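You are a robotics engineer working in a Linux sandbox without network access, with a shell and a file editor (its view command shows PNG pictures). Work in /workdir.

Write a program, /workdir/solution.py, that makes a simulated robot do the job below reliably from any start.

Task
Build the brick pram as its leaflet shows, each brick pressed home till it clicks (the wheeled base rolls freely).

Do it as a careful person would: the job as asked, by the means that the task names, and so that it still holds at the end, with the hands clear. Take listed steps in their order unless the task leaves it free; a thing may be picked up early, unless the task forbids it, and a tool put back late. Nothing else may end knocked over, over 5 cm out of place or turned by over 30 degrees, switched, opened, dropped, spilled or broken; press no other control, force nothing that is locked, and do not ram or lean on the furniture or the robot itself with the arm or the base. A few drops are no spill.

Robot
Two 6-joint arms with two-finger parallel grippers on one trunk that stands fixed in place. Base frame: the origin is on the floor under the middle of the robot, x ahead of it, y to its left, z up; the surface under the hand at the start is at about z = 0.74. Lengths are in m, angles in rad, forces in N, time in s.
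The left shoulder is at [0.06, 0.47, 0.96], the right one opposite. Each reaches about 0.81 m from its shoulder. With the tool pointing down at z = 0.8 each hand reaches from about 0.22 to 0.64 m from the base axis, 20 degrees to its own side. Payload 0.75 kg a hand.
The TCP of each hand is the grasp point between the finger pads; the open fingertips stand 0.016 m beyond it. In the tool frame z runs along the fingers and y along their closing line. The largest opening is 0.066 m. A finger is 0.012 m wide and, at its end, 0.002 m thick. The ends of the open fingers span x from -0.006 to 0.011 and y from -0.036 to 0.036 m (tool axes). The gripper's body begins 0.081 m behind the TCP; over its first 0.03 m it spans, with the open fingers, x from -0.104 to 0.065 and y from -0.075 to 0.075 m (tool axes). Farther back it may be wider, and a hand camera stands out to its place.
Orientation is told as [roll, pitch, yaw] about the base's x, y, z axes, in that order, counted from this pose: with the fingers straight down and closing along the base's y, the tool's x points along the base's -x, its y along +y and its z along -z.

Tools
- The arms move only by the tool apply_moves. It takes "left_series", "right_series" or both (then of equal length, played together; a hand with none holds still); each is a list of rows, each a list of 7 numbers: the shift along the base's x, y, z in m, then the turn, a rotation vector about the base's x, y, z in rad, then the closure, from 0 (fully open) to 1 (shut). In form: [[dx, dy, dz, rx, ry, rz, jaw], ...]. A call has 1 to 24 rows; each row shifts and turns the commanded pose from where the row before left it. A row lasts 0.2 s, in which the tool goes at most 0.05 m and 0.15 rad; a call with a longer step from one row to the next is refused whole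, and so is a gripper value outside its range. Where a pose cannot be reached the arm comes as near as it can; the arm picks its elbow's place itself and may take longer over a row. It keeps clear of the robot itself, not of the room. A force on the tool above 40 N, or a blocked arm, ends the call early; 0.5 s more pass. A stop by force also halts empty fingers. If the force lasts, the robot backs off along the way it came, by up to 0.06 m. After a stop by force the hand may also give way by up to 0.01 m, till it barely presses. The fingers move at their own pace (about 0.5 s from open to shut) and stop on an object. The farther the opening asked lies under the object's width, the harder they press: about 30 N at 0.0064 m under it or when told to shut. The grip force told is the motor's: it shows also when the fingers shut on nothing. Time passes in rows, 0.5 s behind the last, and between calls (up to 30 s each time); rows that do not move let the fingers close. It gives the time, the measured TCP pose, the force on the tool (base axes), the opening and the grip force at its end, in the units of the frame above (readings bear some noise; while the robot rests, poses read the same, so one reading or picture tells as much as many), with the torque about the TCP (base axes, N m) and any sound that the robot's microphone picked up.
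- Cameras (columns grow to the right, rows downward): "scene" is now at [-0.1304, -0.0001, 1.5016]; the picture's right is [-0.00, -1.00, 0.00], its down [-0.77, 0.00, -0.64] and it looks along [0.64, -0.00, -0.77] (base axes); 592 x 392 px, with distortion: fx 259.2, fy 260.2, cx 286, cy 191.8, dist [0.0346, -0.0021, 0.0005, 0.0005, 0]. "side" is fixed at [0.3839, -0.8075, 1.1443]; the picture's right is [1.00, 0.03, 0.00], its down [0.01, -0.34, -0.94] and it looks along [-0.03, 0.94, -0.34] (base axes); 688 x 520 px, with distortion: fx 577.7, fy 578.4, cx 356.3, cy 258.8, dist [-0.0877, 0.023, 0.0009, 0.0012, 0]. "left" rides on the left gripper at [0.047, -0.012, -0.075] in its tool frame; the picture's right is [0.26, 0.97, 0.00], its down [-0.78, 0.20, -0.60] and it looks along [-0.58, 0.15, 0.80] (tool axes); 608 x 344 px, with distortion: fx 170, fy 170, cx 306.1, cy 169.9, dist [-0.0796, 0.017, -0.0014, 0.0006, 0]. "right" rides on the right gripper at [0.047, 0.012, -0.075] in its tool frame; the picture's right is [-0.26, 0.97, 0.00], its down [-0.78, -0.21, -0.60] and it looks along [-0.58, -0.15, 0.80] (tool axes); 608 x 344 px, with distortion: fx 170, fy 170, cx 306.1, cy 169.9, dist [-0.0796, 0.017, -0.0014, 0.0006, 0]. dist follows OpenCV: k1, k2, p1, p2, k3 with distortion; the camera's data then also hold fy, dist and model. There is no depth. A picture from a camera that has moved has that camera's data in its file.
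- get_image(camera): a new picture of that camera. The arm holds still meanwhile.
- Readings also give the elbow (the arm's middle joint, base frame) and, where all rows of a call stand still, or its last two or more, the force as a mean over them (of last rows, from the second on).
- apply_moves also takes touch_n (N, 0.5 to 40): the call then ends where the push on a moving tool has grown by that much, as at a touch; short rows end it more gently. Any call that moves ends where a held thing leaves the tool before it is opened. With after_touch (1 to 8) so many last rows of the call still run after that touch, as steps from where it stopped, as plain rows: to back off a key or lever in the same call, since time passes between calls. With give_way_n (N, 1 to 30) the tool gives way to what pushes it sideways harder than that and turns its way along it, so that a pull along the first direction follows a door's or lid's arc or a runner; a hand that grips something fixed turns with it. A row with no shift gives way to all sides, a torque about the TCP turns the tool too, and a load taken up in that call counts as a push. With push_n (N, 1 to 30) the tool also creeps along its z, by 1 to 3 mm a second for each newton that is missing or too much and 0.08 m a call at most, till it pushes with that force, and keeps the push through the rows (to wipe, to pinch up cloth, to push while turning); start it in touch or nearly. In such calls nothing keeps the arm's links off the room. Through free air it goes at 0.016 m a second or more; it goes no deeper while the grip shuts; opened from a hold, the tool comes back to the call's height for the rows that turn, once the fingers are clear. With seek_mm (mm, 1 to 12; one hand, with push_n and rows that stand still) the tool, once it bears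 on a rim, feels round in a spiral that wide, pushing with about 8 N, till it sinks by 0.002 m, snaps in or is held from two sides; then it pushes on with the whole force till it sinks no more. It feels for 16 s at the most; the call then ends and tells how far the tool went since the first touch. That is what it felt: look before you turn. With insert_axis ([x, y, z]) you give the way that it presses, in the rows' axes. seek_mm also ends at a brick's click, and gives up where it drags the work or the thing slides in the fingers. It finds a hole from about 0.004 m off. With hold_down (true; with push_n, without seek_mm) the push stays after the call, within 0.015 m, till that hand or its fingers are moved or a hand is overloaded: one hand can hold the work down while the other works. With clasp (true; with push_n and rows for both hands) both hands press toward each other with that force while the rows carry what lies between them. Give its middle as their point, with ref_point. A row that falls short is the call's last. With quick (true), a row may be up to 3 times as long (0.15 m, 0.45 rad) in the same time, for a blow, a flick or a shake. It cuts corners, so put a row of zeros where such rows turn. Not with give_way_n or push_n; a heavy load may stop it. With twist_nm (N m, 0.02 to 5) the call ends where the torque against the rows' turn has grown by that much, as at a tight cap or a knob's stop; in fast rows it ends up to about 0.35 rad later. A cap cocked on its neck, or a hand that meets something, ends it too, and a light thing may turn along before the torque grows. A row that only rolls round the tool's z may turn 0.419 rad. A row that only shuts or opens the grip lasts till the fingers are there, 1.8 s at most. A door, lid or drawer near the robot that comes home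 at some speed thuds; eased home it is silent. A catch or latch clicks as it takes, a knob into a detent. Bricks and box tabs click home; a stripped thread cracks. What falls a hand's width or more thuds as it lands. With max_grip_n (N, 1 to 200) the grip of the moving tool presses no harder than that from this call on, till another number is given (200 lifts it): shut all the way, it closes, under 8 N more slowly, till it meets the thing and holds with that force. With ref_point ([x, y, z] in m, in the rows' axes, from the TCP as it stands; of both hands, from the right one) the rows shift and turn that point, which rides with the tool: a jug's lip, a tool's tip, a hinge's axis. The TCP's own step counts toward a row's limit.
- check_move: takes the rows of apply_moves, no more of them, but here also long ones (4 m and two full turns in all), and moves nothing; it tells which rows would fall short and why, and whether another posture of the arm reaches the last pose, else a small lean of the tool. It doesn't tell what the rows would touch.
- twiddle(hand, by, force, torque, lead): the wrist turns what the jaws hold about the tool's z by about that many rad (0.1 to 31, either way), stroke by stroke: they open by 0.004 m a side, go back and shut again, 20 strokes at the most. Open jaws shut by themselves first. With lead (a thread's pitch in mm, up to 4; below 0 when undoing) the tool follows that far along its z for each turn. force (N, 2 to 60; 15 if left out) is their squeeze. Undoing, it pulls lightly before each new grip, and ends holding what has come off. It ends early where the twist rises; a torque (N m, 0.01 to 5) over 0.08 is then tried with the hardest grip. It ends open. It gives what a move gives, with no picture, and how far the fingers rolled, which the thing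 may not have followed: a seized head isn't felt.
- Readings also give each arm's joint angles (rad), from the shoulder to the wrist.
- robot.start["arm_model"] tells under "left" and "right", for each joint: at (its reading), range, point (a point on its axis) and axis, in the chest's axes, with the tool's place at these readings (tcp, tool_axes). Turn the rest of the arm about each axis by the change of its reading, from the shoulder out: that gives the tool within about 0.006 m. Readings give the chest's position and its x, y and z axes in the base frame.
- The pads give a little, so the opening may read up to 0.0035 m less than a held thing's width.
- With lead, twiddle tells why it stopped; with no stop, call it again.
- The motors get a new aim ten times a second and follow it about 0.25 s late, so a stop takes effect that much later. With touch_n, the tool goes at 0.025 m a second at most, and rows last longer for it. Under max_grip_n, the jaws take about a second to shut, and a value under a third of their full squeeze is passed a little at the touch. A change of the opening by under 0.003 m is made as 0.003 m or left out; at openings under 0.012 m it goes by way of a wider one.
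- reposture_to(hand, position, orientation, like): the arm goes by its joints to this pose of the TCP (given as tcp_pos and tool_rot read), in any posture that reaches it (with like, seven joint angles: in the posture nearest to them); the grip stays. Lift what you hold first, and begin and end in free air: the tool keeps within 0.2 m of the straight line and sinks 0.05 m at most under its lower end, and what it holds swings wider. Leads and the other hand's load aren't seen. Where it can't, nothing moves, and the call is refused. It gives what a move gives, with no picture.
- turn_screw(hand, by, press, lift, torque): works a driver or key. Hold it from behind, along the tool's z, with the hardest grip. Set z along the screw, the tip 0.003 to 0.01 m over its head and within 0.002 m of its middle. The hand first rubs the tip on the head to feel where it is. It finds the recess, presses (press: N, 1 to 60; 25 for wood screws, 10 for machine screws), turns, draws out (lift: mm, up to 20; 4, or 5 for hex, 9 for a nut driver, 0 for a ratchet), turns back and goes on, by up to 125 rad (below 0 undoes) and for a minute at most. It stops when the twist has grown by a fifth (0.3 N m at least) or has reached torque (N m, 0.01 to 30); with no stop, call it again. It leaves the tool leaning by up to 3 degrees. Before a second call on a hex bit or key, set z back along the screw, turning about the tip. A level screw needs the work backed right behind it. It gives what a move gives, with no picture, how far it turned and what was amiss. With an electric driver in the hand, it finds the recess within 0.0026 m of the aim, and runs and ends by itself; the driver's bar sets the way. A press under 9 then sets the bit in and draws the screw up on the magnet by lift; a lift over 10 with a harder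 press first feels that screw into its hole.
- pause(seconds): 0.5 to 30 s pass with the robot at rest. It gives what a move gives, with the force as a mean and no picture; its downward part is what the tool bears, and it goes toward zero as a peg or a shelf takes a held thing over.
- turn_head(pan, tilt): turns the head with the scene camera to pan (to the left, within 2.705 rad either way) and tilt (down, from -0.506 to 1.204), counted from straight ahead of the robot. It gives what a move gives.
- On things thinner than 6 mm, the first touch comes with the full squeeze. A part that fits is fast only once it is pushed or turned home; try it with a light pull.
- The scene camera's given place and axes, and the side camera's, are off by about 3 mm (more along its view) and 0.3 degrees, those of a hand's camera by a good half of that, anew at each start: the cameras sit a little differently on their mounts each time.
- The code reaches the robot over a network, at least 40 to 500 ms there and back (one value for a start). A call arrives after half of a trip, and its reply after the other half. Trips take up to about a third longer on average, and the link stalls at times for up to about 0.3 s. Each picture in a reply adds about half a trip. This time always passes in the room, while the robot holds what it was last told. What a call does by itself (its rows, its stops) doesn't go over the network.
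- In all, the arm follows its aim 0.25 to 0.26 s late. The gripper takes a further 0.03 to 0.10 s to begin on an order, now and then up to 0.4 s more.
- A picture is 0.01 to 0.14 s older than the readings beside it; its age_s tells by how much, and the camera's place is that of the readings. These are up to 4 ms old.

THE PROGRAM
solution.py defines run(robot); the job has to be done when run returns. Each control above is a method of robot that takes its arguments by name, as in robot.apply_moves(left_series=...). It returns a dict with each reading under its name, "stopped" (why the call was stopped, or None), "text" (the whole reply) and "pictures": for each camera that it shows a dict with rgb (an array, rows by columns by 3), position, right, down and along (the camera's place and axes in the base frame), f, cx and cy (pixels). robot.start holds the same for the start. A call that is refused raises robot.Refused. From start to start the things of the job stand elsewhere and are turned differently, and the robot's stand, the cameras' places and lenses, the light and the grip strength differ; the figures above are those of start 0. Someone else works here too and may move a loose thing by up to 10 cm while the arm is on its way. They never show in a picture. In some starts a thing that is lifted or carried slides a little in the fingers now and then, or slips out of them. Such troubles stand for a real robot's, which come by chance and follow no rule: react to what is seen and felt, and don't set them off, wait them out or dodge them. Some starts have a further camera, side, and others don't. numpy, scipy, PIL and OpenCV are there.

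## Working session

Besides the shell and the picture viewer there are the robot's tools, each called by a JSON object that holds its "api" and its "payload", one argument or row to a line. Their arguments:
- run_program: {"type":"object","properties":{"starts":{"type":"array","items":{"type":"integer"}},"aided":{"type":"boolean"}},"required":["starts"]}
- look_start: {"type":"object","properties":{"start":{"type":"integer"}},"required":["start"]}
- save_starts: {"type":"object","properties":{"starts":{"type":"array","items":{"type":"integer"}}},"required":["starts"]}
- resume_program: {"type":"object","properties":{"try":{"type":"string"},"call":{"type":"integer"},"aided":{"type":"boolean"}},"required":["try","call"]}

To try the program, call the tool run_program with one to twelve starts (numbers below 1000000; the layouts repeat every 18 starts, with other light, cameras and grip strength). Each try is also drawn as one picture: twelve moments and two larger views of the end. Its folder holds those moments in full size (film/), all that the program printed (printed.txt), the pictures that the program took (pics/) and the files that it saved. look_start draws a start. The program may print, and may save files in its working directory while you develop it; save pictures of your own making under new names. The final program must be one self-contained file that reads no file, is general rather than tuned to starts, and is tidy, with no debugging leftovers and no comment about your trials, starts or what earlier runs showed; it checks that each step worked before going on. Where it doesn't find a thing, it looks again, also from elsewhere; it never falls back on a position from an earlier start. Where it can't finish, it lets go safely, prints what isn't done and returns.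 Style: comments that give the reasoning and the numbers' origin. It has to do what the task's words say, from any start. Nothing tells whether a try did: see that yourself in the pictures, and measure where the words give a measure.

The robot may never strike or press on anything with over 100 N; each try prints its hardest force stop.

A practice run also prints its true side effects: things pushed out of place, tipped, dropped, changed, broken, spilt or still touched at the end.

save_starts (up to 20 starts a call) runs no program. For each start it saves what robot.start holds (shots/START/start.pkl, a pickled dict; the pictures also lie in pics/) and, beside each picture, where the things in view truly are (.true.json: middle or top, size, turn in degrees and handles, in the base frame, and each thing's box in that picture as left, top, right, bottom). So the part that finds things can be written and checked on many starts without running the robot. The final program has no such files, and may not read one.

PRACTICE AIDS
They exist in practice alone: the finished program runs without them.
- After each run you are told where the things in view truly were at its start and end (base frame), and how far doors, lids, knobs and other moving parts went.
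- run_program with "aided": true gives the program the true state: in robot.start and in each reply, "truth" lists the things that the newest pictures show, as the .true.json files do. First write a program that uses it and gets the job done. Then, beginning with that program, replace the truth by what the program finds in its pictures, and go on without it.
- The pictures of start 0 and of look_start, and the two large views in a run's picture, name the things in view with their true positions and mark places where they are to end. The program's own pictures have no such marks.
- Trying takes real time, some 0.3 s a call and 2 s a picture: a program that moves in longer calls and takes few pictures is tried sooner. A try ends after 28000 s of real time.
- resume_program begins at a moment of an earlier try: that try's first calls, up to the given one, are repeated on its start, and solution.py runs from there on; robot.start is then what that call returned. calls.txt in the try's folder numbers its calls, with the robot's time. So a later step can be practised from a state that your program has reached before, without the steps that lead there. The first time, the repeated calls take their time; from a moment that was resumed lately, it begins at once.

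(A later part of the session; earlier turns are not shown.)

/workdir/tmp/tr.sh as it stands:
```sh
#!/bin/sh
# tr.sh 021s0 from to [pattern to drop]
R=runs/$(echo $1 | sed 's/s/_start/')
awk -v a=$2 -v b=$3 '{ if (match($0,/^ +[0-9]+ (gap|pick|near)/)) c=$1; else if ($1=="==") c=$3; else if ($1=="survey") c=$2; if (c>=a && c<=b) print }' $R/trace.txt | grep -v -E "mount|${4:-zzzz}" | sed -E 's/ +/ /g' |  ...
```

{"api": "run_program", "payload": {
  "starts": [79,78,74,81,83,72,73,75,76,77]
}}

```text
start 79: the program ran to its end; ended at 1513 s after 1263 calls; force stops 1, the hardest at 41 N; side effects: none; picture: runs/045_start79/film.png
truly, at the start (base frame, m): dark grey wheeled base middle [0.41, -0.08, 0.767], turned 0.0 degrees; blue two-by-four brick middle [0.44, -0.328, 0.761], turned -33.0 degrees; white two-by-four brick middle [0.327, 0.142, 0.761], turned 91.0 degrees; blue two-by-four brick middle [0.391, 0.112, 0.761], turned 93.0 degrees; white two-by-two brick middle [0.393, 0.26, 0.761], turned 94.0 degrees; pink two-by-two building plate middle [0.396, 0.193, 0.754], turned 86.0 degrees; blue one-by-four brick middle [0.28, -0.394, 0.761], turned -78.0 degrees; blue one-by-four brick middle [0.269, -0.252, 0.761], turned 91.0 degrees; red two-by-four brick middle [0.396, -0.248, 0.761], turned 91.0 degrees; red two-by-four brick middle [0.33, 0.241, 0.761], turned 91.0 degrees; red two-by-four sloped brick middle [0.328, -0.251, 0.761], turned 2.0 degrees; yellow round brick middle [0.273, 0.27, 0.761], turned -91.0 degrees; yellow round brick middle [0.266, -0.486, 0.748], turned 1.0 degrees; yellow one-by-four brick middle [0.269, 0.092, 0.761], turned 90.0 degrees; black one-by-four building plate middle [0.271,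 0.194, 0.754], turned -92.0 degrees; toy wheel middle [0.377, -0.04, 0.763], turned to 0.0 degrees (shut 0.0, open 360.0)
truly, at the end (base frame, m): dark grey wheeled base middle [0.405, -0.01, 0.767], turned -5.0 degrees; blue two-by-four brick middle [0.373, -0.007, 0.793], turned -95.0 degrees; white two-by-four brick middle [0.405, -0.01, 0.793], turned -95.0 degrees; blue two-by-four brick middle [0.437, -0.012, 0.793], turned 85.0 degrees; white two-by-two brick middle [0.405, -0.01, 0.812], turned 85.0 degrees; pink two-by-two building plate middle [0.437, -0.012, 0.805], turned 85.0 degrees; blue one-by-four brick middle [0.423, 0.013, 0.812], turned 175.0 degrees; blue one-by-four brick middle [0.419, -0.035, 0.812], turned 175.0 degrees; red two-by-four brick middle [0.373, -0.007, 0.831], turned 85.0 degrees; red two-by-four brick middle [0.373, -0.007, 0.812], turned 85.0 degrees; red two-by-four sloped brick middle [0.373, -0.007, 0.85], turned 175.0 degrees; yellow round brick middle [0.447, 0.011, 0.831], turned -108.0 degrees; yellow round brick middle [0.443, -0.037, 0.831], turned 17.0 degrees; yellow one-by-four brick middle [0.445, -0.013, 0.85], turned 85.0 degrees; black one-by-four building plate middle [0.445, -0.013, 0.863], turned -95.0 degrees
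truly, parts that move: toy wheel turns from 0 (shut) to 360 (open) degrees: 0 at the start, -274.4 to 23.4 on the way, -112.9 at the end
595 Setback at the yellow round of step 8: from close by it is a yellow round that lies otherwise.
702 Setback at the yellow round of step 8: from close by it is a yellow round that lies otherwise.
989 Setback at the black 1x4 plate of step 10: the pram has rolled away.
1064 Setback at the black 1x4 plate of step 10: the pram has rolled away.
1129 Setback at the black 1x4 plate of step 10: the pram has rolled away.
1139 Setback at the black 1x4 plate of step 10: from close by it is a black 1x4 plate that lies otherwise.
1194 Setback at the black 1x4 plate of step 10: the fingers do not get over its ends.
1263 The pram is built.
built 14 {'move': 873, 'pic': 390, 'calls': 1263} 2853s

start 78: the program ran to its end; ended at 1434 s after 1052 calls; force stops 0; side effects: none; picture: runs/045_start78/film.png
truly, at the start (base frame, m): dark grey wheeled base middle [0.507, 0.066, 0.767], turned -1.0 degrees; blue two-by-four brick middle [0.505, -0.243, 0.761], turned -152.0 degrees; white two-by-four brick middle [0.428, 0.289, 0.761], turned 90.0 degrees; blue two-by-four brick middle [0.492, 0.258, 0.761], turned 92.0 degrees; white two-by-two brick middle [0.496, 0.406, 0.761], turned 93.0 degrees; pink two-by-two building plate middle [0.498, 0.339, 0.754], turned 85.0 degrees; blue one-by-four brick middle [0.356, -0.29, 0.761], turned 151.0 degrees; blue one-by-four brick middle [0.362, -0.104, 0.761], turned 90.0 degrees; red two-by-four brick middle [0.49, -0.102, 0.761], turned 90.0 degrees; red two-by-four brick middle [0.432, 0.388, 0.761], turned 90.0 degrees; red two-by-four sloped brick middle [0.422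, -0.104, 0.761], turned 1.0 degrees; yellow round brick middle [0.376, 0.418, 0.761], turned -92.0 degrees; yellow round brick middle [0.404, -0.166, 0.761], turned 98.0 degrees; yellow one-by-four brick middle [0.369, 0.241, 0.761], turned 89.0 degrees; black one-by-four building plate middle [0.373, 0.342, 0.754], turned -93.0 degrees; toy wheel middle [0.473, 0.026, 0.763], turned to 0.0 degrees (shut 0.0, open 360.0)
truly, at the end (base frame, m): dark grey wheeled base middle [0.391, 0.017, 0.767], turned -8.0 degrees; blue two-by-four brick middle [0.359, 0.021, 0.793], turned -98.0 degrees; white two-by-four brick middle [0.391, 0.017, 0.793], turned 82.0 degrees; blue two-by-four brick middle [0.422, 0.012, 0.793], turned 82.0 degrees; white two-by-two brick middle [0.391, 0.017, 0.812], turned 82.0 degrees; pink two-by-two building plate middle [0.422, 0.012, 0.806], turned 82.0 degrees; blue one-by-four brick middle [0.41, 0.038, 0.812], turned 172.0 degrees; blue one-by-four brick middle [0.403, -0.009, 0.812], turned -8.0 degrees; red two-by-four brick middle [0.359, 0.021, 0.831], turned 82.0 degrees; red two-by-four brick middle [0.359, 0.021, 0.812], turned -98.0 degrees; red two-by-four sloped brick middle [0.359, 0.021, 0.85], turned 172.0 degrees; yellow round brick middle [0.434, 0.035, 0.831], turned -104.0 degrees; yellow round brick middle [0.427, -0.013, 0.831], turned 94.0 degrees; yellow one-by-four brick middle [0.43, 0.011, 0.85], turned 82.0 degrees; black one-by-four building plate middle [0.43, 0.011, 0.863], turned -98.0 degrees
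truly, parts that move: toy wheel turns from 0 (shut) to 360 (open) degrees: 0 at the start, -147.6 to 11.7 on the way, -128.9 at the end
476 Setback at the blue 1x4 of step 4: it is no longer where it was.
1052 The pram is built.
built 14 {'move': 720, 'pic': 332, 'calls': 1052} 2781s

start 74: the program ran to its end; ended at 1447 s after 939 calls; force stops 0; side effects: none; picture: runs/045_start74/film.png
truly, at the start (base frame, m): dark grey wheeled base middle [0.51, 0.02, 0.767], turned 0.0 degrees; blue two-by-four brick middle [0.447, -0.36, 0.761], turned -143.0 degrees; white two-by-four brick middle [0.427, 0.242, 0.761], turned 91.0 degrees; blue two-by-four brick middle [0.491, 0.213, 0.761], turned 93.0 degrees; white two-by-two brick middle [0.493, 0.361, 0.761], turned 94.0 degrees; pink two-by-two building plate middle [0.496, 0.293, 0.754], turned 86.0 degrees; blue one-by-four brick middle [0.365, -0.273, 0.761], turned -79.0 degrees; blue one-by-four brick middle [0.369, -0.152, 0.761], turned 91.0 degrees; red two-by-four brick middle [0.496, -0.147, 0.761], turned 91.0 degrees; red two-by-four brick middle [0.429, 0.341, 0.761], turned 91.0 degrees; red two-by-four sloped brick middle [0.428, -0.151, 0.761], turned 2.0 degrees; yellow round brick middle [0.373, 0.37, 0.761], turned -91.0 degrees; yellow round brick middle [0.383, -0.349, 0.761], turned 43.0 degrees; yellow one-by-four brick middle [0.369, 0.193, 0.761], turned 90.0 degrees; black one-by-four building plate middle [0.371, 0.294, 0.754], turned -92.0 degrees; toy wheel middle [0.477, 0.06, 0.763], turned to 0.0 degrees (shut 0.0, open 360.0)
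truly, at the end (base frame, m): dark grey wheeled base middle [0.406, 0.001, 0.767], turned -5.0 degrees; blue two-by-four brick middle [0.374, 0.004, 0.793], turned -95.0 degrees; white two-by-four brick middle [0.406, 0.001, 0.793], turned 85.0 degrees; blue two-by-four brick middle [0.438, -0.002, 0.793], turned 85.0 degrees; white two-by-two brick middle [0.406, 0.001, 0.812], turned 85.0 degrees; pink two-by-two building plate middle [0.438, -0.002, 0.806], turned 85.0 degrees; blue one-by-four brick middle [0.424, 0.024, 0.812], turned -5.0 degrees; blue one-by-four brick middle [0.42, -0.024, 0.812], turned 175.0 degrees; red two-by-four brick middle [0.374, 0.004, 0.812], turned 85.0 degrees; red two-by-four brick middle [0.374, 0.004, 0.831], turned 85.0 degrees; red two-by-four sloped brick middle [0.374, 0.004, 0.85], turned 175.0 degrees; yellow round brick middle [0.448, 0.022, 0.831], turned -101.0 degrees; yellow round brick middle [0.444, -0.026, 0.831], turned 23.0 degrees; yellow one-by-four brick middle [0.446, -0.002, 0.85], turned 85.0 degrees; black one-by-four building plate middle [0.446, -0.002, 0.863], turned -95.0 degrees
truly, parts that move: toy wheel turns from 0 (shut) to 360 (open) degrees: 0 at the start, -116.2 to 36.7 on the way, -96.2 at the end
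939 The pram is built.
built 14 {'move': 623, 'pic': 316, 'calls': 939} 2872s

start 81: the program ran to its end; ended at 1240 s after 1014 calls; force stops 0; side effects: none; picture: runs/045_start81/film.png
truly, at the start (base frame, m): dark grey wheeled base middle [0.56, 0.02, 0.767], turned 0.0 degrees; blue two-by-four brick middle [0.519, -0.333, 0.761], turned 81.0 degrees; white two-by-four brick middle [0.477, 0.242, 0.761], turned 91.0 degrees; blue two-by-four brick middle [0.541, 0.213, 0.761], turned 93.0 degrees; white two-by-two brick middle [0.543, 0.361, 0.761], turned 94.0 degrees; pink two-by-two building plate middle [0.546, 0.293, 0.754], turned 86.0 degrees; blue one-by-four brick middle [0.561, -0.222, 0.761], turned -54.0 degrees; blue one-by-four brick middle [0.419, -0.152, 0.761], turned 91.0 degrees; red two-by-four brick middle [0.546, -0.147, 0.761], turned 91.0 degrees; red two-by-four brick middle [0.479, 0.341, 0.761], turned 91.0 degrees; red two-by-four sloped brick middle [0.478, -0.151, 0.761], turned 2.0 degrees; yellow round brick middle [0.423, 0.37, 0.761], turned -91.0 degrees; yellow round brick middle [0.41, -0.281, 0.761], turned 142.0 degrees; yellow one-by-four brick middle [0.419, 0.193, 0.761], turned 90.0 degrees; black one-by-four building plate middle [0.421, 0.294, 0.754], turned -92.0 degrees; toy wheel middle [0.527, -0.02, 0.763], turned to 0.0 degrees (shut 0.0, open 360.0)
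truly, at the end (base frame, m): dark grey wheeled base middle [0.451, 0.002, 0.767], turned 2.0 degrees; blue two-by-four brick middle [0.419, 0.001, 0.793], turned 92.0 degrees; white two-by-four brick middle [0.451, 0.002, 0.793], turned 92.0 degrees; blue two-by-four brick middle [0.483, 0.003, 0.793], turned 92.0 degrees; white two-by-two brick middle [0.451, 0.002, 0.812], turned 92.0 degrees; pink two-by-two building plate middle [0.483, 0.003, 0.805], turned 92.0 degrees; blue one-by-four brick middle [0.466, 0.027, 0.812], turned 2.0 degrees; blue one-by-four brick middle [0.468, -0.021, 0.812], turned -178.0 degrees; red two-by-four brick middle [0.419, 0.001, 0.812], turned 92.0 degrees; red two-by-four brick middle [0.419, 0.001, 0.831], turned 92.0 degrees; red two-by-four sloped brick middle [0.419, 0.001, 0.85], turned -178.0 degrees; yellow round brick middle [0.491, 0.027, 0.831], turned -89.0 degrees; yellow round brick middle [0.492, -0.02, 0.831], turned 128.0 degrees; yellow one-by-four brick middle [0.491, 0.004, 0.85], turned 92.0 degrees; black one-by-four building plate middle [0.491, 0.004, 0.863], turned -88.0 degrees
truly, parts that move: toy wheel turns from 0 (shut) to 360 (open) degrees: 0 at the start, -191.2 to 31.3 on the way, -91.9 at the end
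365 Setback at the blue 1x4 of step 4: it is not where it was.
1014 The pram is built.
built 14 {'move': 701, 'pic': 313, 'calls': 1014} 2509s

start 83: the program ran to its end; ended at 1745 s after 1104 calls; force stops 0; side effects: none; picture: runs/045_start83/film.png
truly, at the start (base frame, m): dark grey wheeled base middle [0.56, -0.03, 0.767], turned 0.0 degrees; blue two-by-four brick middle [0.537, -0.336, 0.761], turned 108.0 degrees; white two-by-four brick middle [0.477, 0.192, 0.761], turned 91.0 degrees; blue two-by-four brick middle [0.541, 0.162, 0.761], turned 93.0 degrees; white two-by-two brick middle [0.543, 0.31, 0.761], turned 94.0 degrees; pink two-by-two building plate middle [0.546, 0.243, 0.754], turned 86.0 degrees; blue one-by-four brick middle [0.42, -0.298, 0.761], turned 87.0 degrees; blue one-by-four brick middle [0.419, -0.202, 0.761], turned 91.0 degrees; red two-by-four brick middle [0.546, -0.198, 0.761], turned 91.0 degrees; red two-by-four brick middle [0.48, 0.291, 0.761], turned 91.0 degrees; red two-by-four sloped brick middle [0.478, -0.201, 0.761], turned 2.0 degrees; yellow round brick middle [0.423, 0.32, 0.761], turned -91.0 degrees; yellow round brick middle [0.52, -0.273, 0.761], turned 121.0 degrees; yellow one-by-four brick middle [0.419, 0.142, 0.761], turned 90.0 degrees; black one-by-four building plate middle [0.421, 0.244, 0.754], turned -92.0 degrees; toy wheel middle [0.527, -0.07, 0.763], turned to 0.0 degrees (shut 0.0, open 360.0)
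truly, at the end (base frame, m): dark grey wheeled base middle [0.455, -0.002, 0.767], turned -5.0 degrees; blue two-by-four brick middle [0.423, 0.0, 0.793], turned -95.0 degrees; white two-by-four brick middle [0.455, -0.002, 0.793], turned 85.0 degrees; blue two-by-four brick middle [0.487, -0.005, 0.793], turned 85.0 degrees; white two-by-two brick middle [0.455, -0.002, 0.812], turned 85.0 degrees; pink two-by-two building plate middle [0.487, -0.005, 0.806], turned 85.0 degrees; blue one-by-four brick middle [0.473, 0.021, 0.812], turned 175.0 degrees; blue one-by-four brick middle [0.469, -0.027, 0.812], turned 175.0 degrees; red two-by-four brick middle [0.423, 0.0, 0.812], turned 85.0 degrees; red two-by-four brick middle [0.423, 0.0, 0.831], turned 85.0 degrees; red two-by-four sloped brick middle [0.423, 0.0, 0.85], turned 175.0 degrees; yellow round brick middle [0.497, 0.019, 0.831], turned -96.0 degrees; yellow round brick middle [0.493, -0.029, 0.831], turned 133.0 degrees; yellow one-by-four brick middle [0.495, -0.005, 0.85], turned 85.0 degrees; black one-by-four building plate middle [0.495, -0.005, 0.863], turned -94.0 degrees
truly, parts that move: toy wheel turns from 0 (shut) to 360 (open) degrees: 0 at the start, -238.3 to 21 on the way, -229.4 at the end
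1104 The pram is built.
built 14 {'move': 757, 'pic': 347, 'calls': 1104} 3249s

start 72: the program ran to its end; ended at 1292 s after 1070 calls; force stops 0; side effects: none; picture: runs/045_start72/film.png
truly, at the start (base frame, m): dark grey wheeled base middle [0.416, 0.023, 0.767], turned 2.0 degrees; blue two-by-four brick middle [0.403, -0.299, 0.761], turned 98.0 degrees; white two-by-four brick middle [0.327, 0.243, 0.761], turned 92.0 degrees; blue two-by-four brick middle [0.391, 0.215, 0.761], turned 94.0 degrees; white two-by-two brick middle [0.389, 0.363, 0.761], turned 95.0 degrees; pink two-by-two building plate middle [0.394, 0.296, 0.754], turned 87.0 degrees; blue one-by-four brick middle [0.423, -0.217, 0.761], turned 138.0 degrees; blue one-by-four brick middle [0.279, -0.152, 0.761], turned 92.0 degrees; red two-by-four brick middle [0.406, -0.145, 0.761], turned 93.0 degrees; red two-by-four brick middle [0.326, 0.342, 0.761], turned 93.0 degrees; red two-by-four sloped brick middle [0.338, -0.15, 0.761], turned 3.0 degrees; yellow round brick middle [0.269, 0.369, 0.761], turned -90.0 degrees; yellow round brick middle [0.276, -0.222, 0.761], turned 115.0 degrees; yellow one-by-four brick middle [0.27, 0.192, 0.761], turned 92.0 degrees; black one-by-four building plate middle [0.269, 0.293, 0.754], turned -90.0 degrees; toy wheel middle [0.384, -0.018, 0.763], turned to 0.0 degrees (shut 0.0, open 360.0)
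truly, at the end (base frame, m): dark grey wheeled base middle [0.373, -0.001, 0.767], turned -3.0 degrees; blue two-by-four brick middle [0.341, 0.001, 0.793], turned 87.0 degrees; white two-by-four brick middle [0.373, -0.001, 0.793], turned -93.0 degrees; blue two-by-four brick middle [0.405, -0.003, 0.793], turned 87.0 degrees; white two-by-two brick middle [0.373, -0.001, 0.812], turned 177.0 degrees; pink two-by-two building plate middle [0.405, -0.003, 0.806], turned 87.0 degrees; blue one-by-four brick middle [0.39, 0.022, 0.812], turned 177.0 degrees; blue one-by-four brick middle [0.387, -0.026, 0.812], turned 177.0 degrees; red two-by-four brick middle [0.341, 0.001, 0.812], turned 87.0 degrees; red two-by-four brick middle [0.341, 0.001, 0.831], turned 87.0 degrees; red two-by-four sloped brick middle [0.341, 0.001, 0.85], turned 177.0 degrees; yellow round brick middle [0.414, 0.02, 0.831], turned -97.0 degrees; yellow round brick middle [0.411, -0.028, 0.831], turned 102.0 degrees; yellow one-by-four brick middle [0.413, -0.004, 0.85], turned 87.0 degrees; black one-by-four building plate middle [0.413, -0.004, 0.863], turned -93.0 degrees
truly, parts that move: toy wheel turns from 0 (shut) to 360 (open) degrees: 0 at the start, -80.5 to 140.4 on the way, 48.3 at the end
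1070 The pram is built.
built 14 {'move': 723, 'pic': 347, 'calls': 1070} 2697s

start 73: the program ran to its end; ended at 1170 s after 949 calls; force stops 0; side effects: none; picture: runs/045_start73/film.png
truly, at the start (base frame, m): dark grey wheeled base middle [0.458, -0.028, 0.767], turned 1.0 degrees; blue two-by-four brick middle [0.407, -0.316, 0.761], turned 146.0 degrees; white two-by-four brick middle [0.371, 0.193, 0.761], turned 92.0 degrees; blue two-by-four brick middle [0.436, 0.164, 0.761], turned 94.0 degrees; white two-by-two brick middle [0.436, 0.312, 0.761], turned 94.0 degrees; pink two-by-two building plate middle [0.44, 0.245, 0.754], turned 87.0 degrees; blue one-by-four brick middle [0.321, -0.298, 0.761], turned 88.0 degrees; blue one-by-four brick middle [0.319, -0.202, 0.761], turned 92.0 degrees; red two-by-four brick middle [0.446, -0.196, 0.761], turned 92.0 degrees; red two-by-four brick middle [0.372, 0.292, 0.761], turned 92.0 degrees; red two-by-four sloped brick middle [0.378, -0.2, 0.761], turned 2.0 degrees; yellow round brick middle [0.315, 0.32, 0.761], turned -90.0 degrees; yellow round brick middle [0.321, -0.371, 0.761], turned 93.0 degrees; yellow one-by-four brick middle [0.314, 0.142, 0.761], turned 91.0 degrees; black one-by-four building plate middle [0.315, 0.244, 0.754], turned -91.0 degrees; toy wheel middle [0.425, -0.069, 0.763], turned to 0.0 degrees (shut 0.0, open 360.0)
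truly, at the end (base frame, m): dark grey wheeled base middle [0.336, -0.014, 0.767], turned 2.0 degrees; blue two-by-four brick middle [0.304, -0.015, 0.793], turned 92.0 degrees; white two-by-four brick middle [0.336, -0.014, 0.793], turned 92.0 degrees; blue two-by-four brick middle [0.368, -0.013, 0.793], turned 92.0 degrees; white two-by-two brick middle [0.336, -0.014, 0.812], turned 92.0 degrees; pink two-by-two building plate middle [0.368, -0.013, 0.806], turned 92.0 degrees; blue one-by-four brick middle [0.351, 0.01, 0.812], turned -178.0 degrees; blue one-by-four brick middle [0.353, -0.037, 0.812], turned -178.0 degrees; red two-by-four brick middle [0.304, -0.015, 0.812], turned 92.0 degrees; red two-by-four brick middle [0.304, -0.015, 0.831], turned 92.0 degrees; red two-by-four sloped brick middle [0.304, -0.015, 0.85], turned -178.0 degrees; yellow round brick middle [0.375, 0.012, 0.831], turned -77.0 degrees; yellow round brick middle [0.377, -0.036, 0.831], turned 93.0 degrees; yellow one-by-four brick middle [0.376, -0.012, 0.85], turned 92.0 degrees; black one-by-four building plate middle [0.376, -0.012, 0.863], turned -88.0 degrees
truly, parts that move: toy wheel turns from 0 (shut) to 360 (open) degrees: 0 at the start, -156.7 to 53.2 on the way, -121.6 at the end
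949 The pram is built.
built 14 {'move': 645, 'pic': 304, 'calls': 949} 2356s

start 75: the program ran to its end; ended at 1503 s after 1066 calls; force stops 0; side effects: none; picture: runs/045_start75/film.png
truly, at the start (base frame, m): dark grey wheeled base middle [0.46, -0.03, 0.767], turned 0.0 degrees; blue two-by-four brick middle [0.395, -0.309, 0.761], turned -29.0 degrees; white two-by-four brick middle [0.377, 0.192, 0.761], turned 91.0 degrees; blue two-by-four brick middle [0.441, 0.162, 0.761], turned 93.0 degrees; white two-by-two brick middle [0.443, 0.31, 0.761], turned 94.0 degrees; pink two-by-two building plate middle [0.446, 0.243, 0.754], turned 86.0 degrees; blue one-by-four brick middle [0.32, -0.298, 0.761], turned 87.0 degrees; blue one-by-four brick middle [0.319, -0.202, 0.761], turned 91.0 degrees; red two-by-four brick middle [0.446, -0.198, 0.761], turned 91.0 degrees; red two-by-four brick middle [0.38, 0.291, 0.761], turned 91.0 degrees; red two-by-four sloped brick middle [0.378, -0.201, 0.761], turned 2.0 degrees; yellow round brick middle [0.323, 0.32, 0.761], turned -91.0 degrees; yellow round brick middle [0.484, -0.267, 0.761], turned 50.0 degrees; yellow one-by-four brick middle [0.319, 0.142, 0.761], turned 90.0 degrees; black one-by-four building plate middle [0.321, 0.244, 0.754], turned -92.0 degrees; toy wheel middle [0.427, -0.07, 0.763], turned to 0.0 degrees (shut 0.0, open 360.0)
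truly, at the end (base frame, m): dark grey wheeled base middle [0.344, -0.005, 0.767], turned -1.0 degrees; blue two-by-four brick middle [0.376, -0.005, 0.793], turned -91.0 degrees; white two-by-four brick middle [0.344, -0.005, 0.793], turned 89.0 degrees; blue two-by-four brick middle [0.312, -0.004, 0.793], turned 89.0 degrees; white two-by-two brick middle [0.344, -0.005, 0.812], turned 89.0 degrees; pink two-by-two building plate middle [0.376, -0.005, 0.805], turned 89.0 degrees; blue one-by-four brick middle [0.36, 0.019, 0.812], turned 179.0 degrees; blue one-by-four brick middle [0.359, -0.029, 0.812], turned 179.0 degrees; red two-by-four brick middle [0.312, -0.004, 0.812], turned 89.0 degrees; red two-by-four brick middle [0.312, -0.004, 0.831], turned 89.0 degrees; red two-by-four sloped brick middle [0.312, -0.004, 0.85], turned 179.0 degrees; yellow round brick middle [0.384, 0.019, 0.831], turned -85.0 degrees; yellow round brick middle [0.383, -0.029, 0.831], turned 44.0 degrees; yellow one-by-four brick middle [0.384, -0.005, 0.85], turned 89.0 degrees; black one-by-four building plate middle [0.384, -0.005, 0.863], turned -91.0 degrees
truly, parts that move: toy wheel turns from 0 (shut) to 360 (open) degrees: 0 at the start, -230.4 to 57.2 on the way, -211.6 at the end
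41 Setback at the blue 2x4 of step 2: it is not where it was.
1066 The pram is built.
built 14 {'move': 723, 'pic': 343, 'calls': 1066} 2999s

start 76: the program ran to its end; ended at 2100 s after 1297 calls; force stops 0; side effects: none; picture: runs/045_start76/film.png
truly, at the start (base frame, m): dark grey wheeled base middle [0.46, -0.03, 0.767], turned 0.0 degrees; blue two-by-four brick middle [0.353, -0.444, 0.752], turned -163.0 degrees; white two-by-four brick middle [0.377, 0.192, 0.761], turned 91.0 degrees; blue two-by-four brick middle [0.441, 0.162, 0.761], turned 93.0 degrees; white two-by-two brick middle [0.443, 0.31, 0.761], turned 94.0 degrees; pink two-by-two building plate middle [0.446, 0.243, 0.754], turned 86.0 degrees; blue one-by-four brick middle [0.315, -0.355, 0.761], turned -155.0 degrees; blue one-by-four brick middle [0.319, -0.202, 0.761], turned 91.0 degrees; red two-by-four brick middle [0.446, -0.198, 0.761], turned 91.0 degrees; red two-by-four brick middle [0.38, 0.291, 0.761], turned 91.0 degrees; red two-by-four sloped brick middle [0.378, -0.201, 0.761], turned 2.0 degrees; yellow round brick middle [0.323, 0.32, 0.761], turned -91.0 degrees; yellow round brick middle [0.417, -0.26, 0.761], turned -176.0 degrees; yellow one-by-four brick middle [0.319, 0.142, 0.761], turned 90.0 degrees; black one-by-four building plate middle [0.321, 0.244, 0.754], turned -92.0 degrees; toy wheel middle [0.427, 0.01, 0.763], turned to 0.0 degrees (shut 0.0, open 360.0)
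truly, at the end (base frame, m): dark grey wheeled base middle [0.376, 0.073, 0.767], turned 1.0 degrees; blue two-by-four brick middle [0.344, 0.072, 0.793], turned -89.0 degrees; white two-by-four brick middle [0.376, 0.073, 0.793], turned -89.0 degrees; blue two-by-four brick middle [0.408, 0.074, 0.793], turned 91.0 degrees; white two-by-two brick middle [0.376, 0.073, 0.812], turned 91.0 degrees; pink two-by-two building plate middle [0.408, 0.074, 0.805], turned 92.0 degrees; blue one-by-four brick middle [0.391, 0.097, 0.812], turned -179.0 degrees; blue one-by-four brick middle [0.392, 0.049, 0.812], turned -179.0 degrees; red two-by-four brick middle [0.344, 0.072, 0.812], turned 91.0 degrees; red two-by-four brick middle [0.344, 0.072, 0.831], turned 92.0 degrees; red two-by-four sloped brick middle [0.344, 0.072, 0.85], turned -178.0 degrees; yellow round brick middle [0.415, 0.097, 0.831], turned -90.0 degrees; yellow round brick middle [0.414, 0.05, 0.833], turned -179.0 degrees; yellow one-by-four brick middle [0.526, -0.12, 0.757], turned 35.0 degrees; black one-by-four building plate middle [0.333, 0.242, 0.754], turned -90.0 degrees
truly, parts that move: toy wheel turns from 0 (shut) to 360 (open) degrees: 0 at the start, -178.7 to 51.9 on the way, 31.5 at the end
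84 Setback at the white 2x4 of step 2: from close by it is a white 2x4 that lies otherwise.
100 Setback at the white 2x4 of step 2: it is no longer where it was.
1036 Setback at the black 1x4 plate of step 10: there is nothing under the brick.
1125 Setback at the yellow 1x4 of step 9: from close by it is a yellow 1x4 that lies otherwise.
1160 Setback at the yellow 1x4 of step 9: from close by it is a yellow 1x4 that lies otherwise.
1199 Setback at the yellow 1x4 of step 9: from close by it is a yellow 1x4 that lies otherwise.
1247 Setback at the yellow 1x4 of step 9: the brick is not in view or out of reach.
1253 Setback at the yellow 1x4 of step 9: it is not on the pram.
1297 Not fitted: yellow 1x4 of step 9, black 1x4 plate of step 10
built 12 {'move': 898, 'pic': 399, 'calls': 1297} 3976s

start 77: the program ran to its end; ended at 1232 s after 849 calls; force stops 0; side effects: none; picture: runs/045_start77/film.png
truly, at the start (base frame, m): dark grey wheeled base middle [0.502, -0.047, 0.767], turned 0.0 degrees; blue two-by-four brick middle [0.435, -0.371, 0.761], turned -85.0 degrees; white two-by-four brick middle [0.419, 0.175, 0.761], turned 91.0 degrees; blue two-by-four brick middle [0.483, 0.145, 0.761], turned 93.0 degrees; white two-by-two brick middle [0.484, 0.293, 0.761], turned 94.0 degrees; pink two-by-two building plate middle [0.488, 0.226, 0.754], turned 86.0 degrees; blue one-by-four brick middle [0.369, -0.333, 0.761], turned -107.0 degrees; blue one-by-four brick middle [0.362, -0.219, 0.761], turned 91.0 degrees; red two-by-four brick middle [0.489, -0.215, 0.761], turned 92.0 degrees; red two-by-four brick middle [0.421, 0.274, 0.761], turned 91.0 degrees; red two-by-four sloped brick middle [0.421, -0.218, 0.761], turned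 2.0 degrees; yellow round brick middle [0.364, 0.302, 0.761], turned -91.0 degrees; yellow round brick middle [0.362, -0.388, 0.761], turned 93.0 degrees; yellow one-by-four brick middle [0.361, 0.125, 0.761], turned 91.0 degrees; black one-by-four building plate middle [0.363, 0.226, 0.754], turned -92.0 degrees; toy wheel middle [0.469, -0.007, 0.763], turned to 0.0 degrees (shut 0.0, open 360.0)
truly, at the end (base frame, m): dark grey wheeled base middle [0.398, -0.002, 0.767], turned 2.0 degrees; blue two-by-four brick middle [0.366, -0.003, 0.793], turned -88.0 degrees; white two-by-four brick middle [0.398, -0.002, 0.793], turned 92.0 degrees; blue two-by-four brick middle [0.43, -0.001, 0.793], turned 92.0 degrees; white two-by-two brick middle [0.399, -0.002, 0.812], turned 92.0 degrees; pink two-by-two building plate middle [0.43, -0.001, 0.806], turned 92.0 degrees; blue one-by-four brick middle [0.413, 0.023, 0.812], turned -178.0 degrees; blue one-by-four brick middle [0.415, -0.025, 0.812], turned -178.0 degrees; red two-by-four brick middle [0.366, -0.003, 0.812], turned 92.0 degrees; red two-by-four brick middle [0.366, -0.003, 0.831], turned 92.0 degrees; red two-by-four sloped brick middle [0.367, -0.003, 0.85], turned -178.0 degrees; yellow round brick middle [0.438, 0.024, 0.831], turned -85.0 degrees; yellow round brick middle [0.44, -0.024, 0.831], turned 106.0 degrees; yellow one-by-four brick middle [0.439, 0.0, 0.85], turned 92.0 degrees; black one-by-four building plate middle [0.439, 0.0, 0.863], turned -88.0 degrees
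truly, parts that move: toy wheel turns from 0 (shut) to 360 (open) degrees: 0 at the start, -69.2 to 46.3 on the way, -30.4 at the end
849 The pram is built.
built 14 {'move': 580, 'pic': 269, 'calls': 849} 2539s
```

```bash
cd /workdir; cp solution.py tmp/solution_045.py; cat tmp/t.sh; cat tmp/sum.py | head -30; grep -n "Fitted\|Setback" runs/045_start76/printed.txt | tail -22
```

```text
#!/bin/sh
# compact trace: t.sh 024s0 from to [drop]
sh tmp/tr.sh $1 $2 $3 "${4:-step}" | sed -E 's/held.*tip/tip/; s/ sup.*//; s/drift//'
import re,glob,sys
for f in sorted(glob.glob('runs/%s_start*/trace.txt'%sys.argv[1])):
    t=open(f).read(); out=[]
    for b in t.split('== call ')[1:]:
        m=re.match(r'(\d+) real \S+ (\w)\w+ (.*?) -> (None|\[.*?\])',b)
        name=m[3].replace('wheeled base','PRAM' if m[4]=='None' else 'rev').replace('yellow ','y').replace('blue ','b').replace('white ','w').replace('red ','r').replace('pink 2x2 plate','pink').replace('black 1x4 plate','blk')
        if m[4]=='None' and name!='PRAM': name+='~'
        n=b.count('line_up ->')
        out.append('%s%s%s%s%s'%('%s:'%m[1] if len(sys.argv)>2 or n>3 or 'Setback' in b or 'pop' in b else '',name,'(%d)'%n if n>1 else '','P'*b.count('pop'),'!' if 'Setback' in b else ''))
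    print(f[14:].split('/')[0],' '.join(out),'|',t.strip().split('\n')[-1][:40])
1:84 Setback at the white 2x4 of step 2: from close by it is a white 2x4 that lies otherwise.
2:100 Setback at the white 2x4 of step 2: it is no longer where it was.
3:1036 Setback at the black 1x4 plate of step 10: there is nothing under the brick.
4:1125 Setback at the yellow 1x4 of step 9: from close by it is a yellow 1x4 that lies otherwise.
5:1160 Setback at the yellow 1x4 of step 9: from close by it is a yellow 1x4 that lies otherwise.
6:1199 Setback at the yellow 1x4 of step 9: from close by it is a yellow 1x4 that lies otherwise.
7:1247 Setback at the yellow 1x4 of step 9: the brick is not in view or out of reach.
8:1253 Setback at the yellow 1x4 of step 9: it is not on the pram.
```

View /workdir/runs/045_start76/film.png

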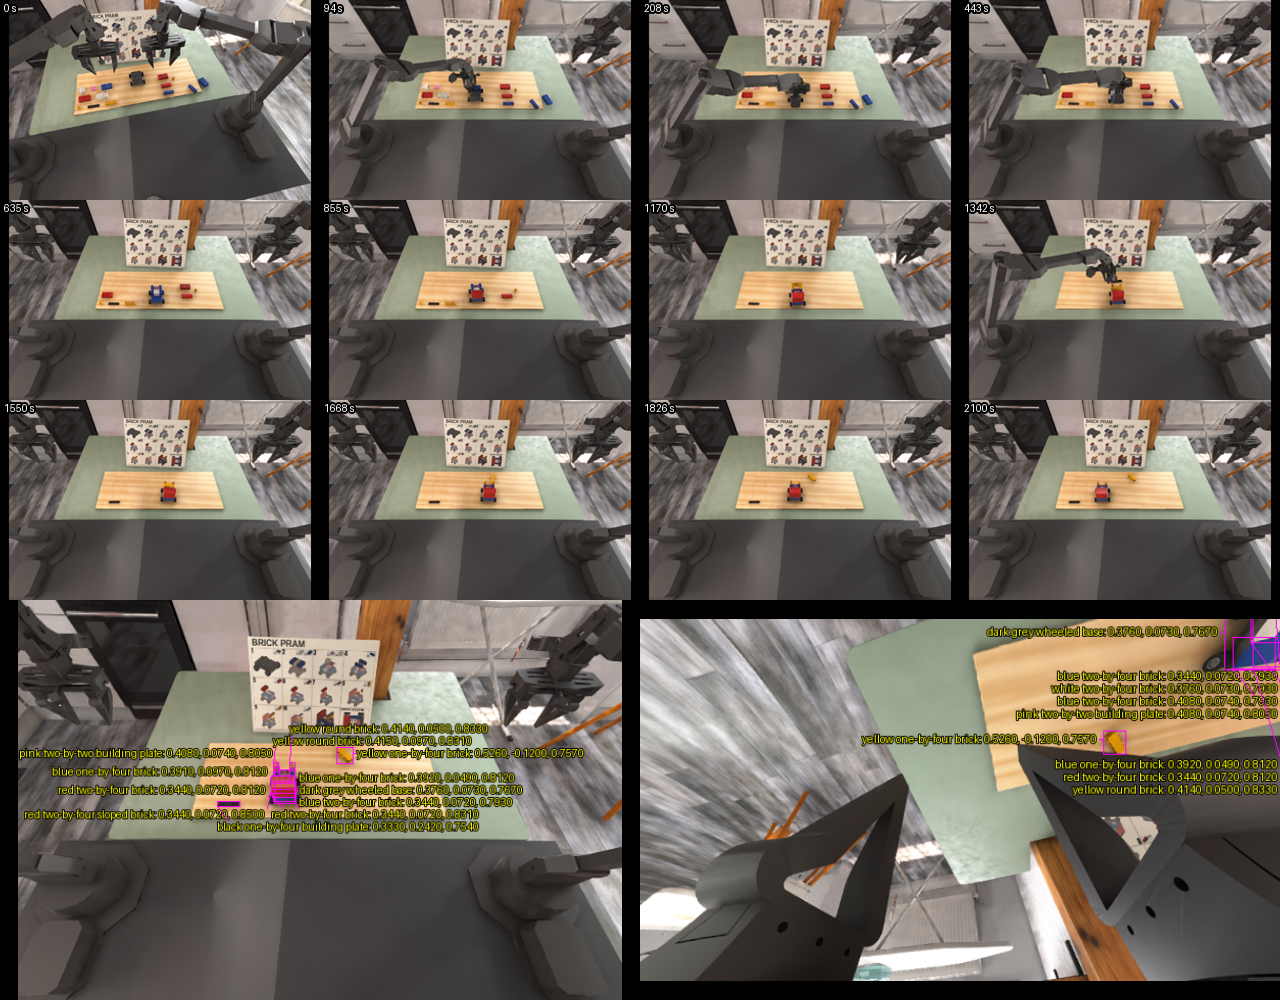

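```bash
cd /workdir; python3 tmp/sum.py 045 | cut -c1-330; grep -n "^== call" runs/045_start76/trace.txt | tail -26 | cut -c1-150
```

```text
72 PRAM b2x4 w2x4 b2x4(2) rev pink w2x2(2) b1x4 b1x4(2) r2x4(2) rev r2x4 rslope rev yround(2) yround(2) rev 861:y1x4(2)PP rev 963:blk(4) rev | >> The pram is built.
73 PRAM b2x4 w2x4 b2x4 rev pink w2x2(2) b1x4(2) b1x4 r2x4 r2x4 rslope yround(2) rev yround y1x4 761:revP y1x4 rev 859:blk(3)P rev | >> The pram is built.
74 PRAM b2x4 w2x4 b2x4(2) rev pink w2x2 b1x4(3) b1x4 r2x4 rev r2x4 rslope yround yround 764:y1x4(2)P rev PRAM blk rev | >> The pram is built.
75 PRAM 32:b2x4! b2x4 w2x4(2) b2x4 rev pink w2x2 b1x4 b1x4 r2x4(2) r2x4(2) 562:rslope(4) 671:yround(2)P rev 768:yround(2)P rev y1x4 rev 942:blk(4) rev | >> The pram is built.
76 PRAM b2x4 77:w2x4! 89:w2x4~! w2x4 b2x4 rev pink w2x2 b1x4 b1x4 r2x4(3) rev r2x4 rslope yround 716:yround(4) y1x4 rev 891:blk(7)P! rev PRAM rev y1x4~ 1120:y1x4! y1x4~ 1155:y1x4! y1x4~ 1194:y1x4! 1203:PRAM! 1248:rev! PRAM | >> Not fitted: yellow 1x4 of step 9, bla
77 PRAM b2x4 w2x4 b2x4 rev pink w2x2 b1x4(2) b1x4 r2x4 rev r2x4 rslope 594:yroundP rev yround y1x4 rev blk rev | >> The pram is built.
78 PRAM b2x4 rev PRAM w2x4 b2x4 rev pink w2x2 b1x4(2) PRAM 462:b1x4! b1x4~ b1x4 r2x4 rev r2x4 rslope rev yround yround(2) y1x4 rev blk(2) rev | >> The pram is built.
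79 PRAM b2x4 w2x4 b2x4 rev pink w2x2 b1x4(2) b1x4 r2x4 r2x4 rslope 590:yround! yround rev yround~ 696:yround! yround~ yround y1x4 rev y1x4 rev y1x4 rev 934:blkPPP! 993:blk(2)P! 1068:blk! 1133:blk~! 1143:blk~! blk rev | >> The pram is built.
81 PRAM b2x4 w2x4 b2x4 rev pink w2x2 b1x4 356:b1x4! b1x4 rev r2x4 rev r2x4 rslope yround PRAM yround PRAM rev PRAM 809:y1x4(4)PP rev PRAM blk rev | >> The pram is built.
83 PRAM b2x4 w2x4 b2x4 rev pink rev w2x2(3) PRAM b1x4 b1x4(2) r2x4 rev r2x4 PRAM rslope 773:yroundP PRAM rev PRAM yround y1x4 rev PRAM blk rev | >> The pram is built.
161:== call 220 real 542s: right wheeled base -> [-32.   0.   0.] tilt 12 camside [ 1. -0.] stretch 527
182:== call 248 real 615s: left pink 2x2 plate -> [32.   0.  19.2] tilt 20 camside [ 0.  -0.9] stretch 535
212:== call 288 real 739s: left white 2x2 -> [ 0.   0.  19.2] tilt 20 camside [0.9 0. ] stretch 535
241:== call 330 real 864s: right blue 1x4 -> [ 16.  -24.   19.2] tilt 12 camside [-0.  1.] stretch 503
289:== call 389 real 1065s: right blue 1x4 -> [16.  24.  19.2] tilt 12 camside [-0.  1.] stretch 542
343:== call 452 real 1232s: right red 2x4 -> [-32.    0.   19.2] tilt 20 camside [0.9 0. ] stretch 501
419:== call 537 real 1498s: right wheeled base -> [-32.    0.   19.2] tilt 20 camside [0.9 0.1] stretch 509
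441:== call 566 real 1561s: left red 2x4 -> [-32.    0.   38.4] tilt 20 camside [ 0.1 -0.9] stretch 499
476:== call 612 real 1683s: right red slope -> [-32.    0.   57.6] tilt 20 camside [0.9 0.1] stretch 506
520:== call 667 real 1847s: right yellow round -> [ 40.  -24.   38.4] tilt 12 camside [-0.1  1. ] stretch 541
559:== call 716 real 1956s: left yellow round -> [40.  24.  38.4] tilt 12 camside [ 0.1 -1. ] stretch 540
655:== call 817 real 2186s: left yellow 1x4 -> [40.   0.  57.6] tilt 20 camside [ 0.1 -0.9] stretch 524
691:== call 866 real 2283s: right wheeled base -> [40.   0.  57.6] tilt 12 camside [-0.1  1. ] stretch 524
710:== call 891 real 2358s: left black 1x4 plate -> [40.   0.  76.8] tilt 20 camside [ 0.1 -0.9] stretch 536
848:== call 1040 real 2740s: left wheeled base -> [40.   0.  57.6] tilt 12 camside [ 0.1 -1. ] stretch 542
852:== call 1058 real 2998s: right wheeled base -> None tilt 20 camside [0.9 0. ] stretch 470
864:== call 1086 real 3069s: right wheeled base -> [40.   0.  57.6] tilt 12 camside [0. 1.] stretch 487
868:== call 1091 real 3083s: right yellow 1x4 -> None tilt 20 camside [0.1 0.9] stretch 499
882:== call 1120 real 3125s: right yellow 1x4 -> [40.   0.  57.6] tilt 20 camside [-0.   0.9] stretch 481
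886:== call 1129 real 3140s: right yellow 1x4 -> None tilt 3 camside [0.2 1. ] stretch 573
895:== call 1155 real 3184s: right yellow 1x4 -> [40.   0.  57.6] tilt 12 camside [0. 1.] stretch 488
899:== call 1164 real 3200s: right yellow 1x4 -> None tilt 12 camside [ 0.6 -0.8] stretch 572
913:== call 1194 real 3254s: right yellow 1x4 -> [40.   0.  57.6] tilt -8 camside [ 0. -1.] stretch 519
917:== call 1203 real 3331s: right wheeled base -> None tilt 20 camside [0.9 0. ] stretch 529
934:== call 1248 real 3650s: right wheeled base -> [40.   0.  57.6] tilt 12 camside [0. 1.] stretch 551
939:== call 1268 real 3914s: left wheeled base -> None tilt 20 camside [0.9 0. ] stretch 463
```

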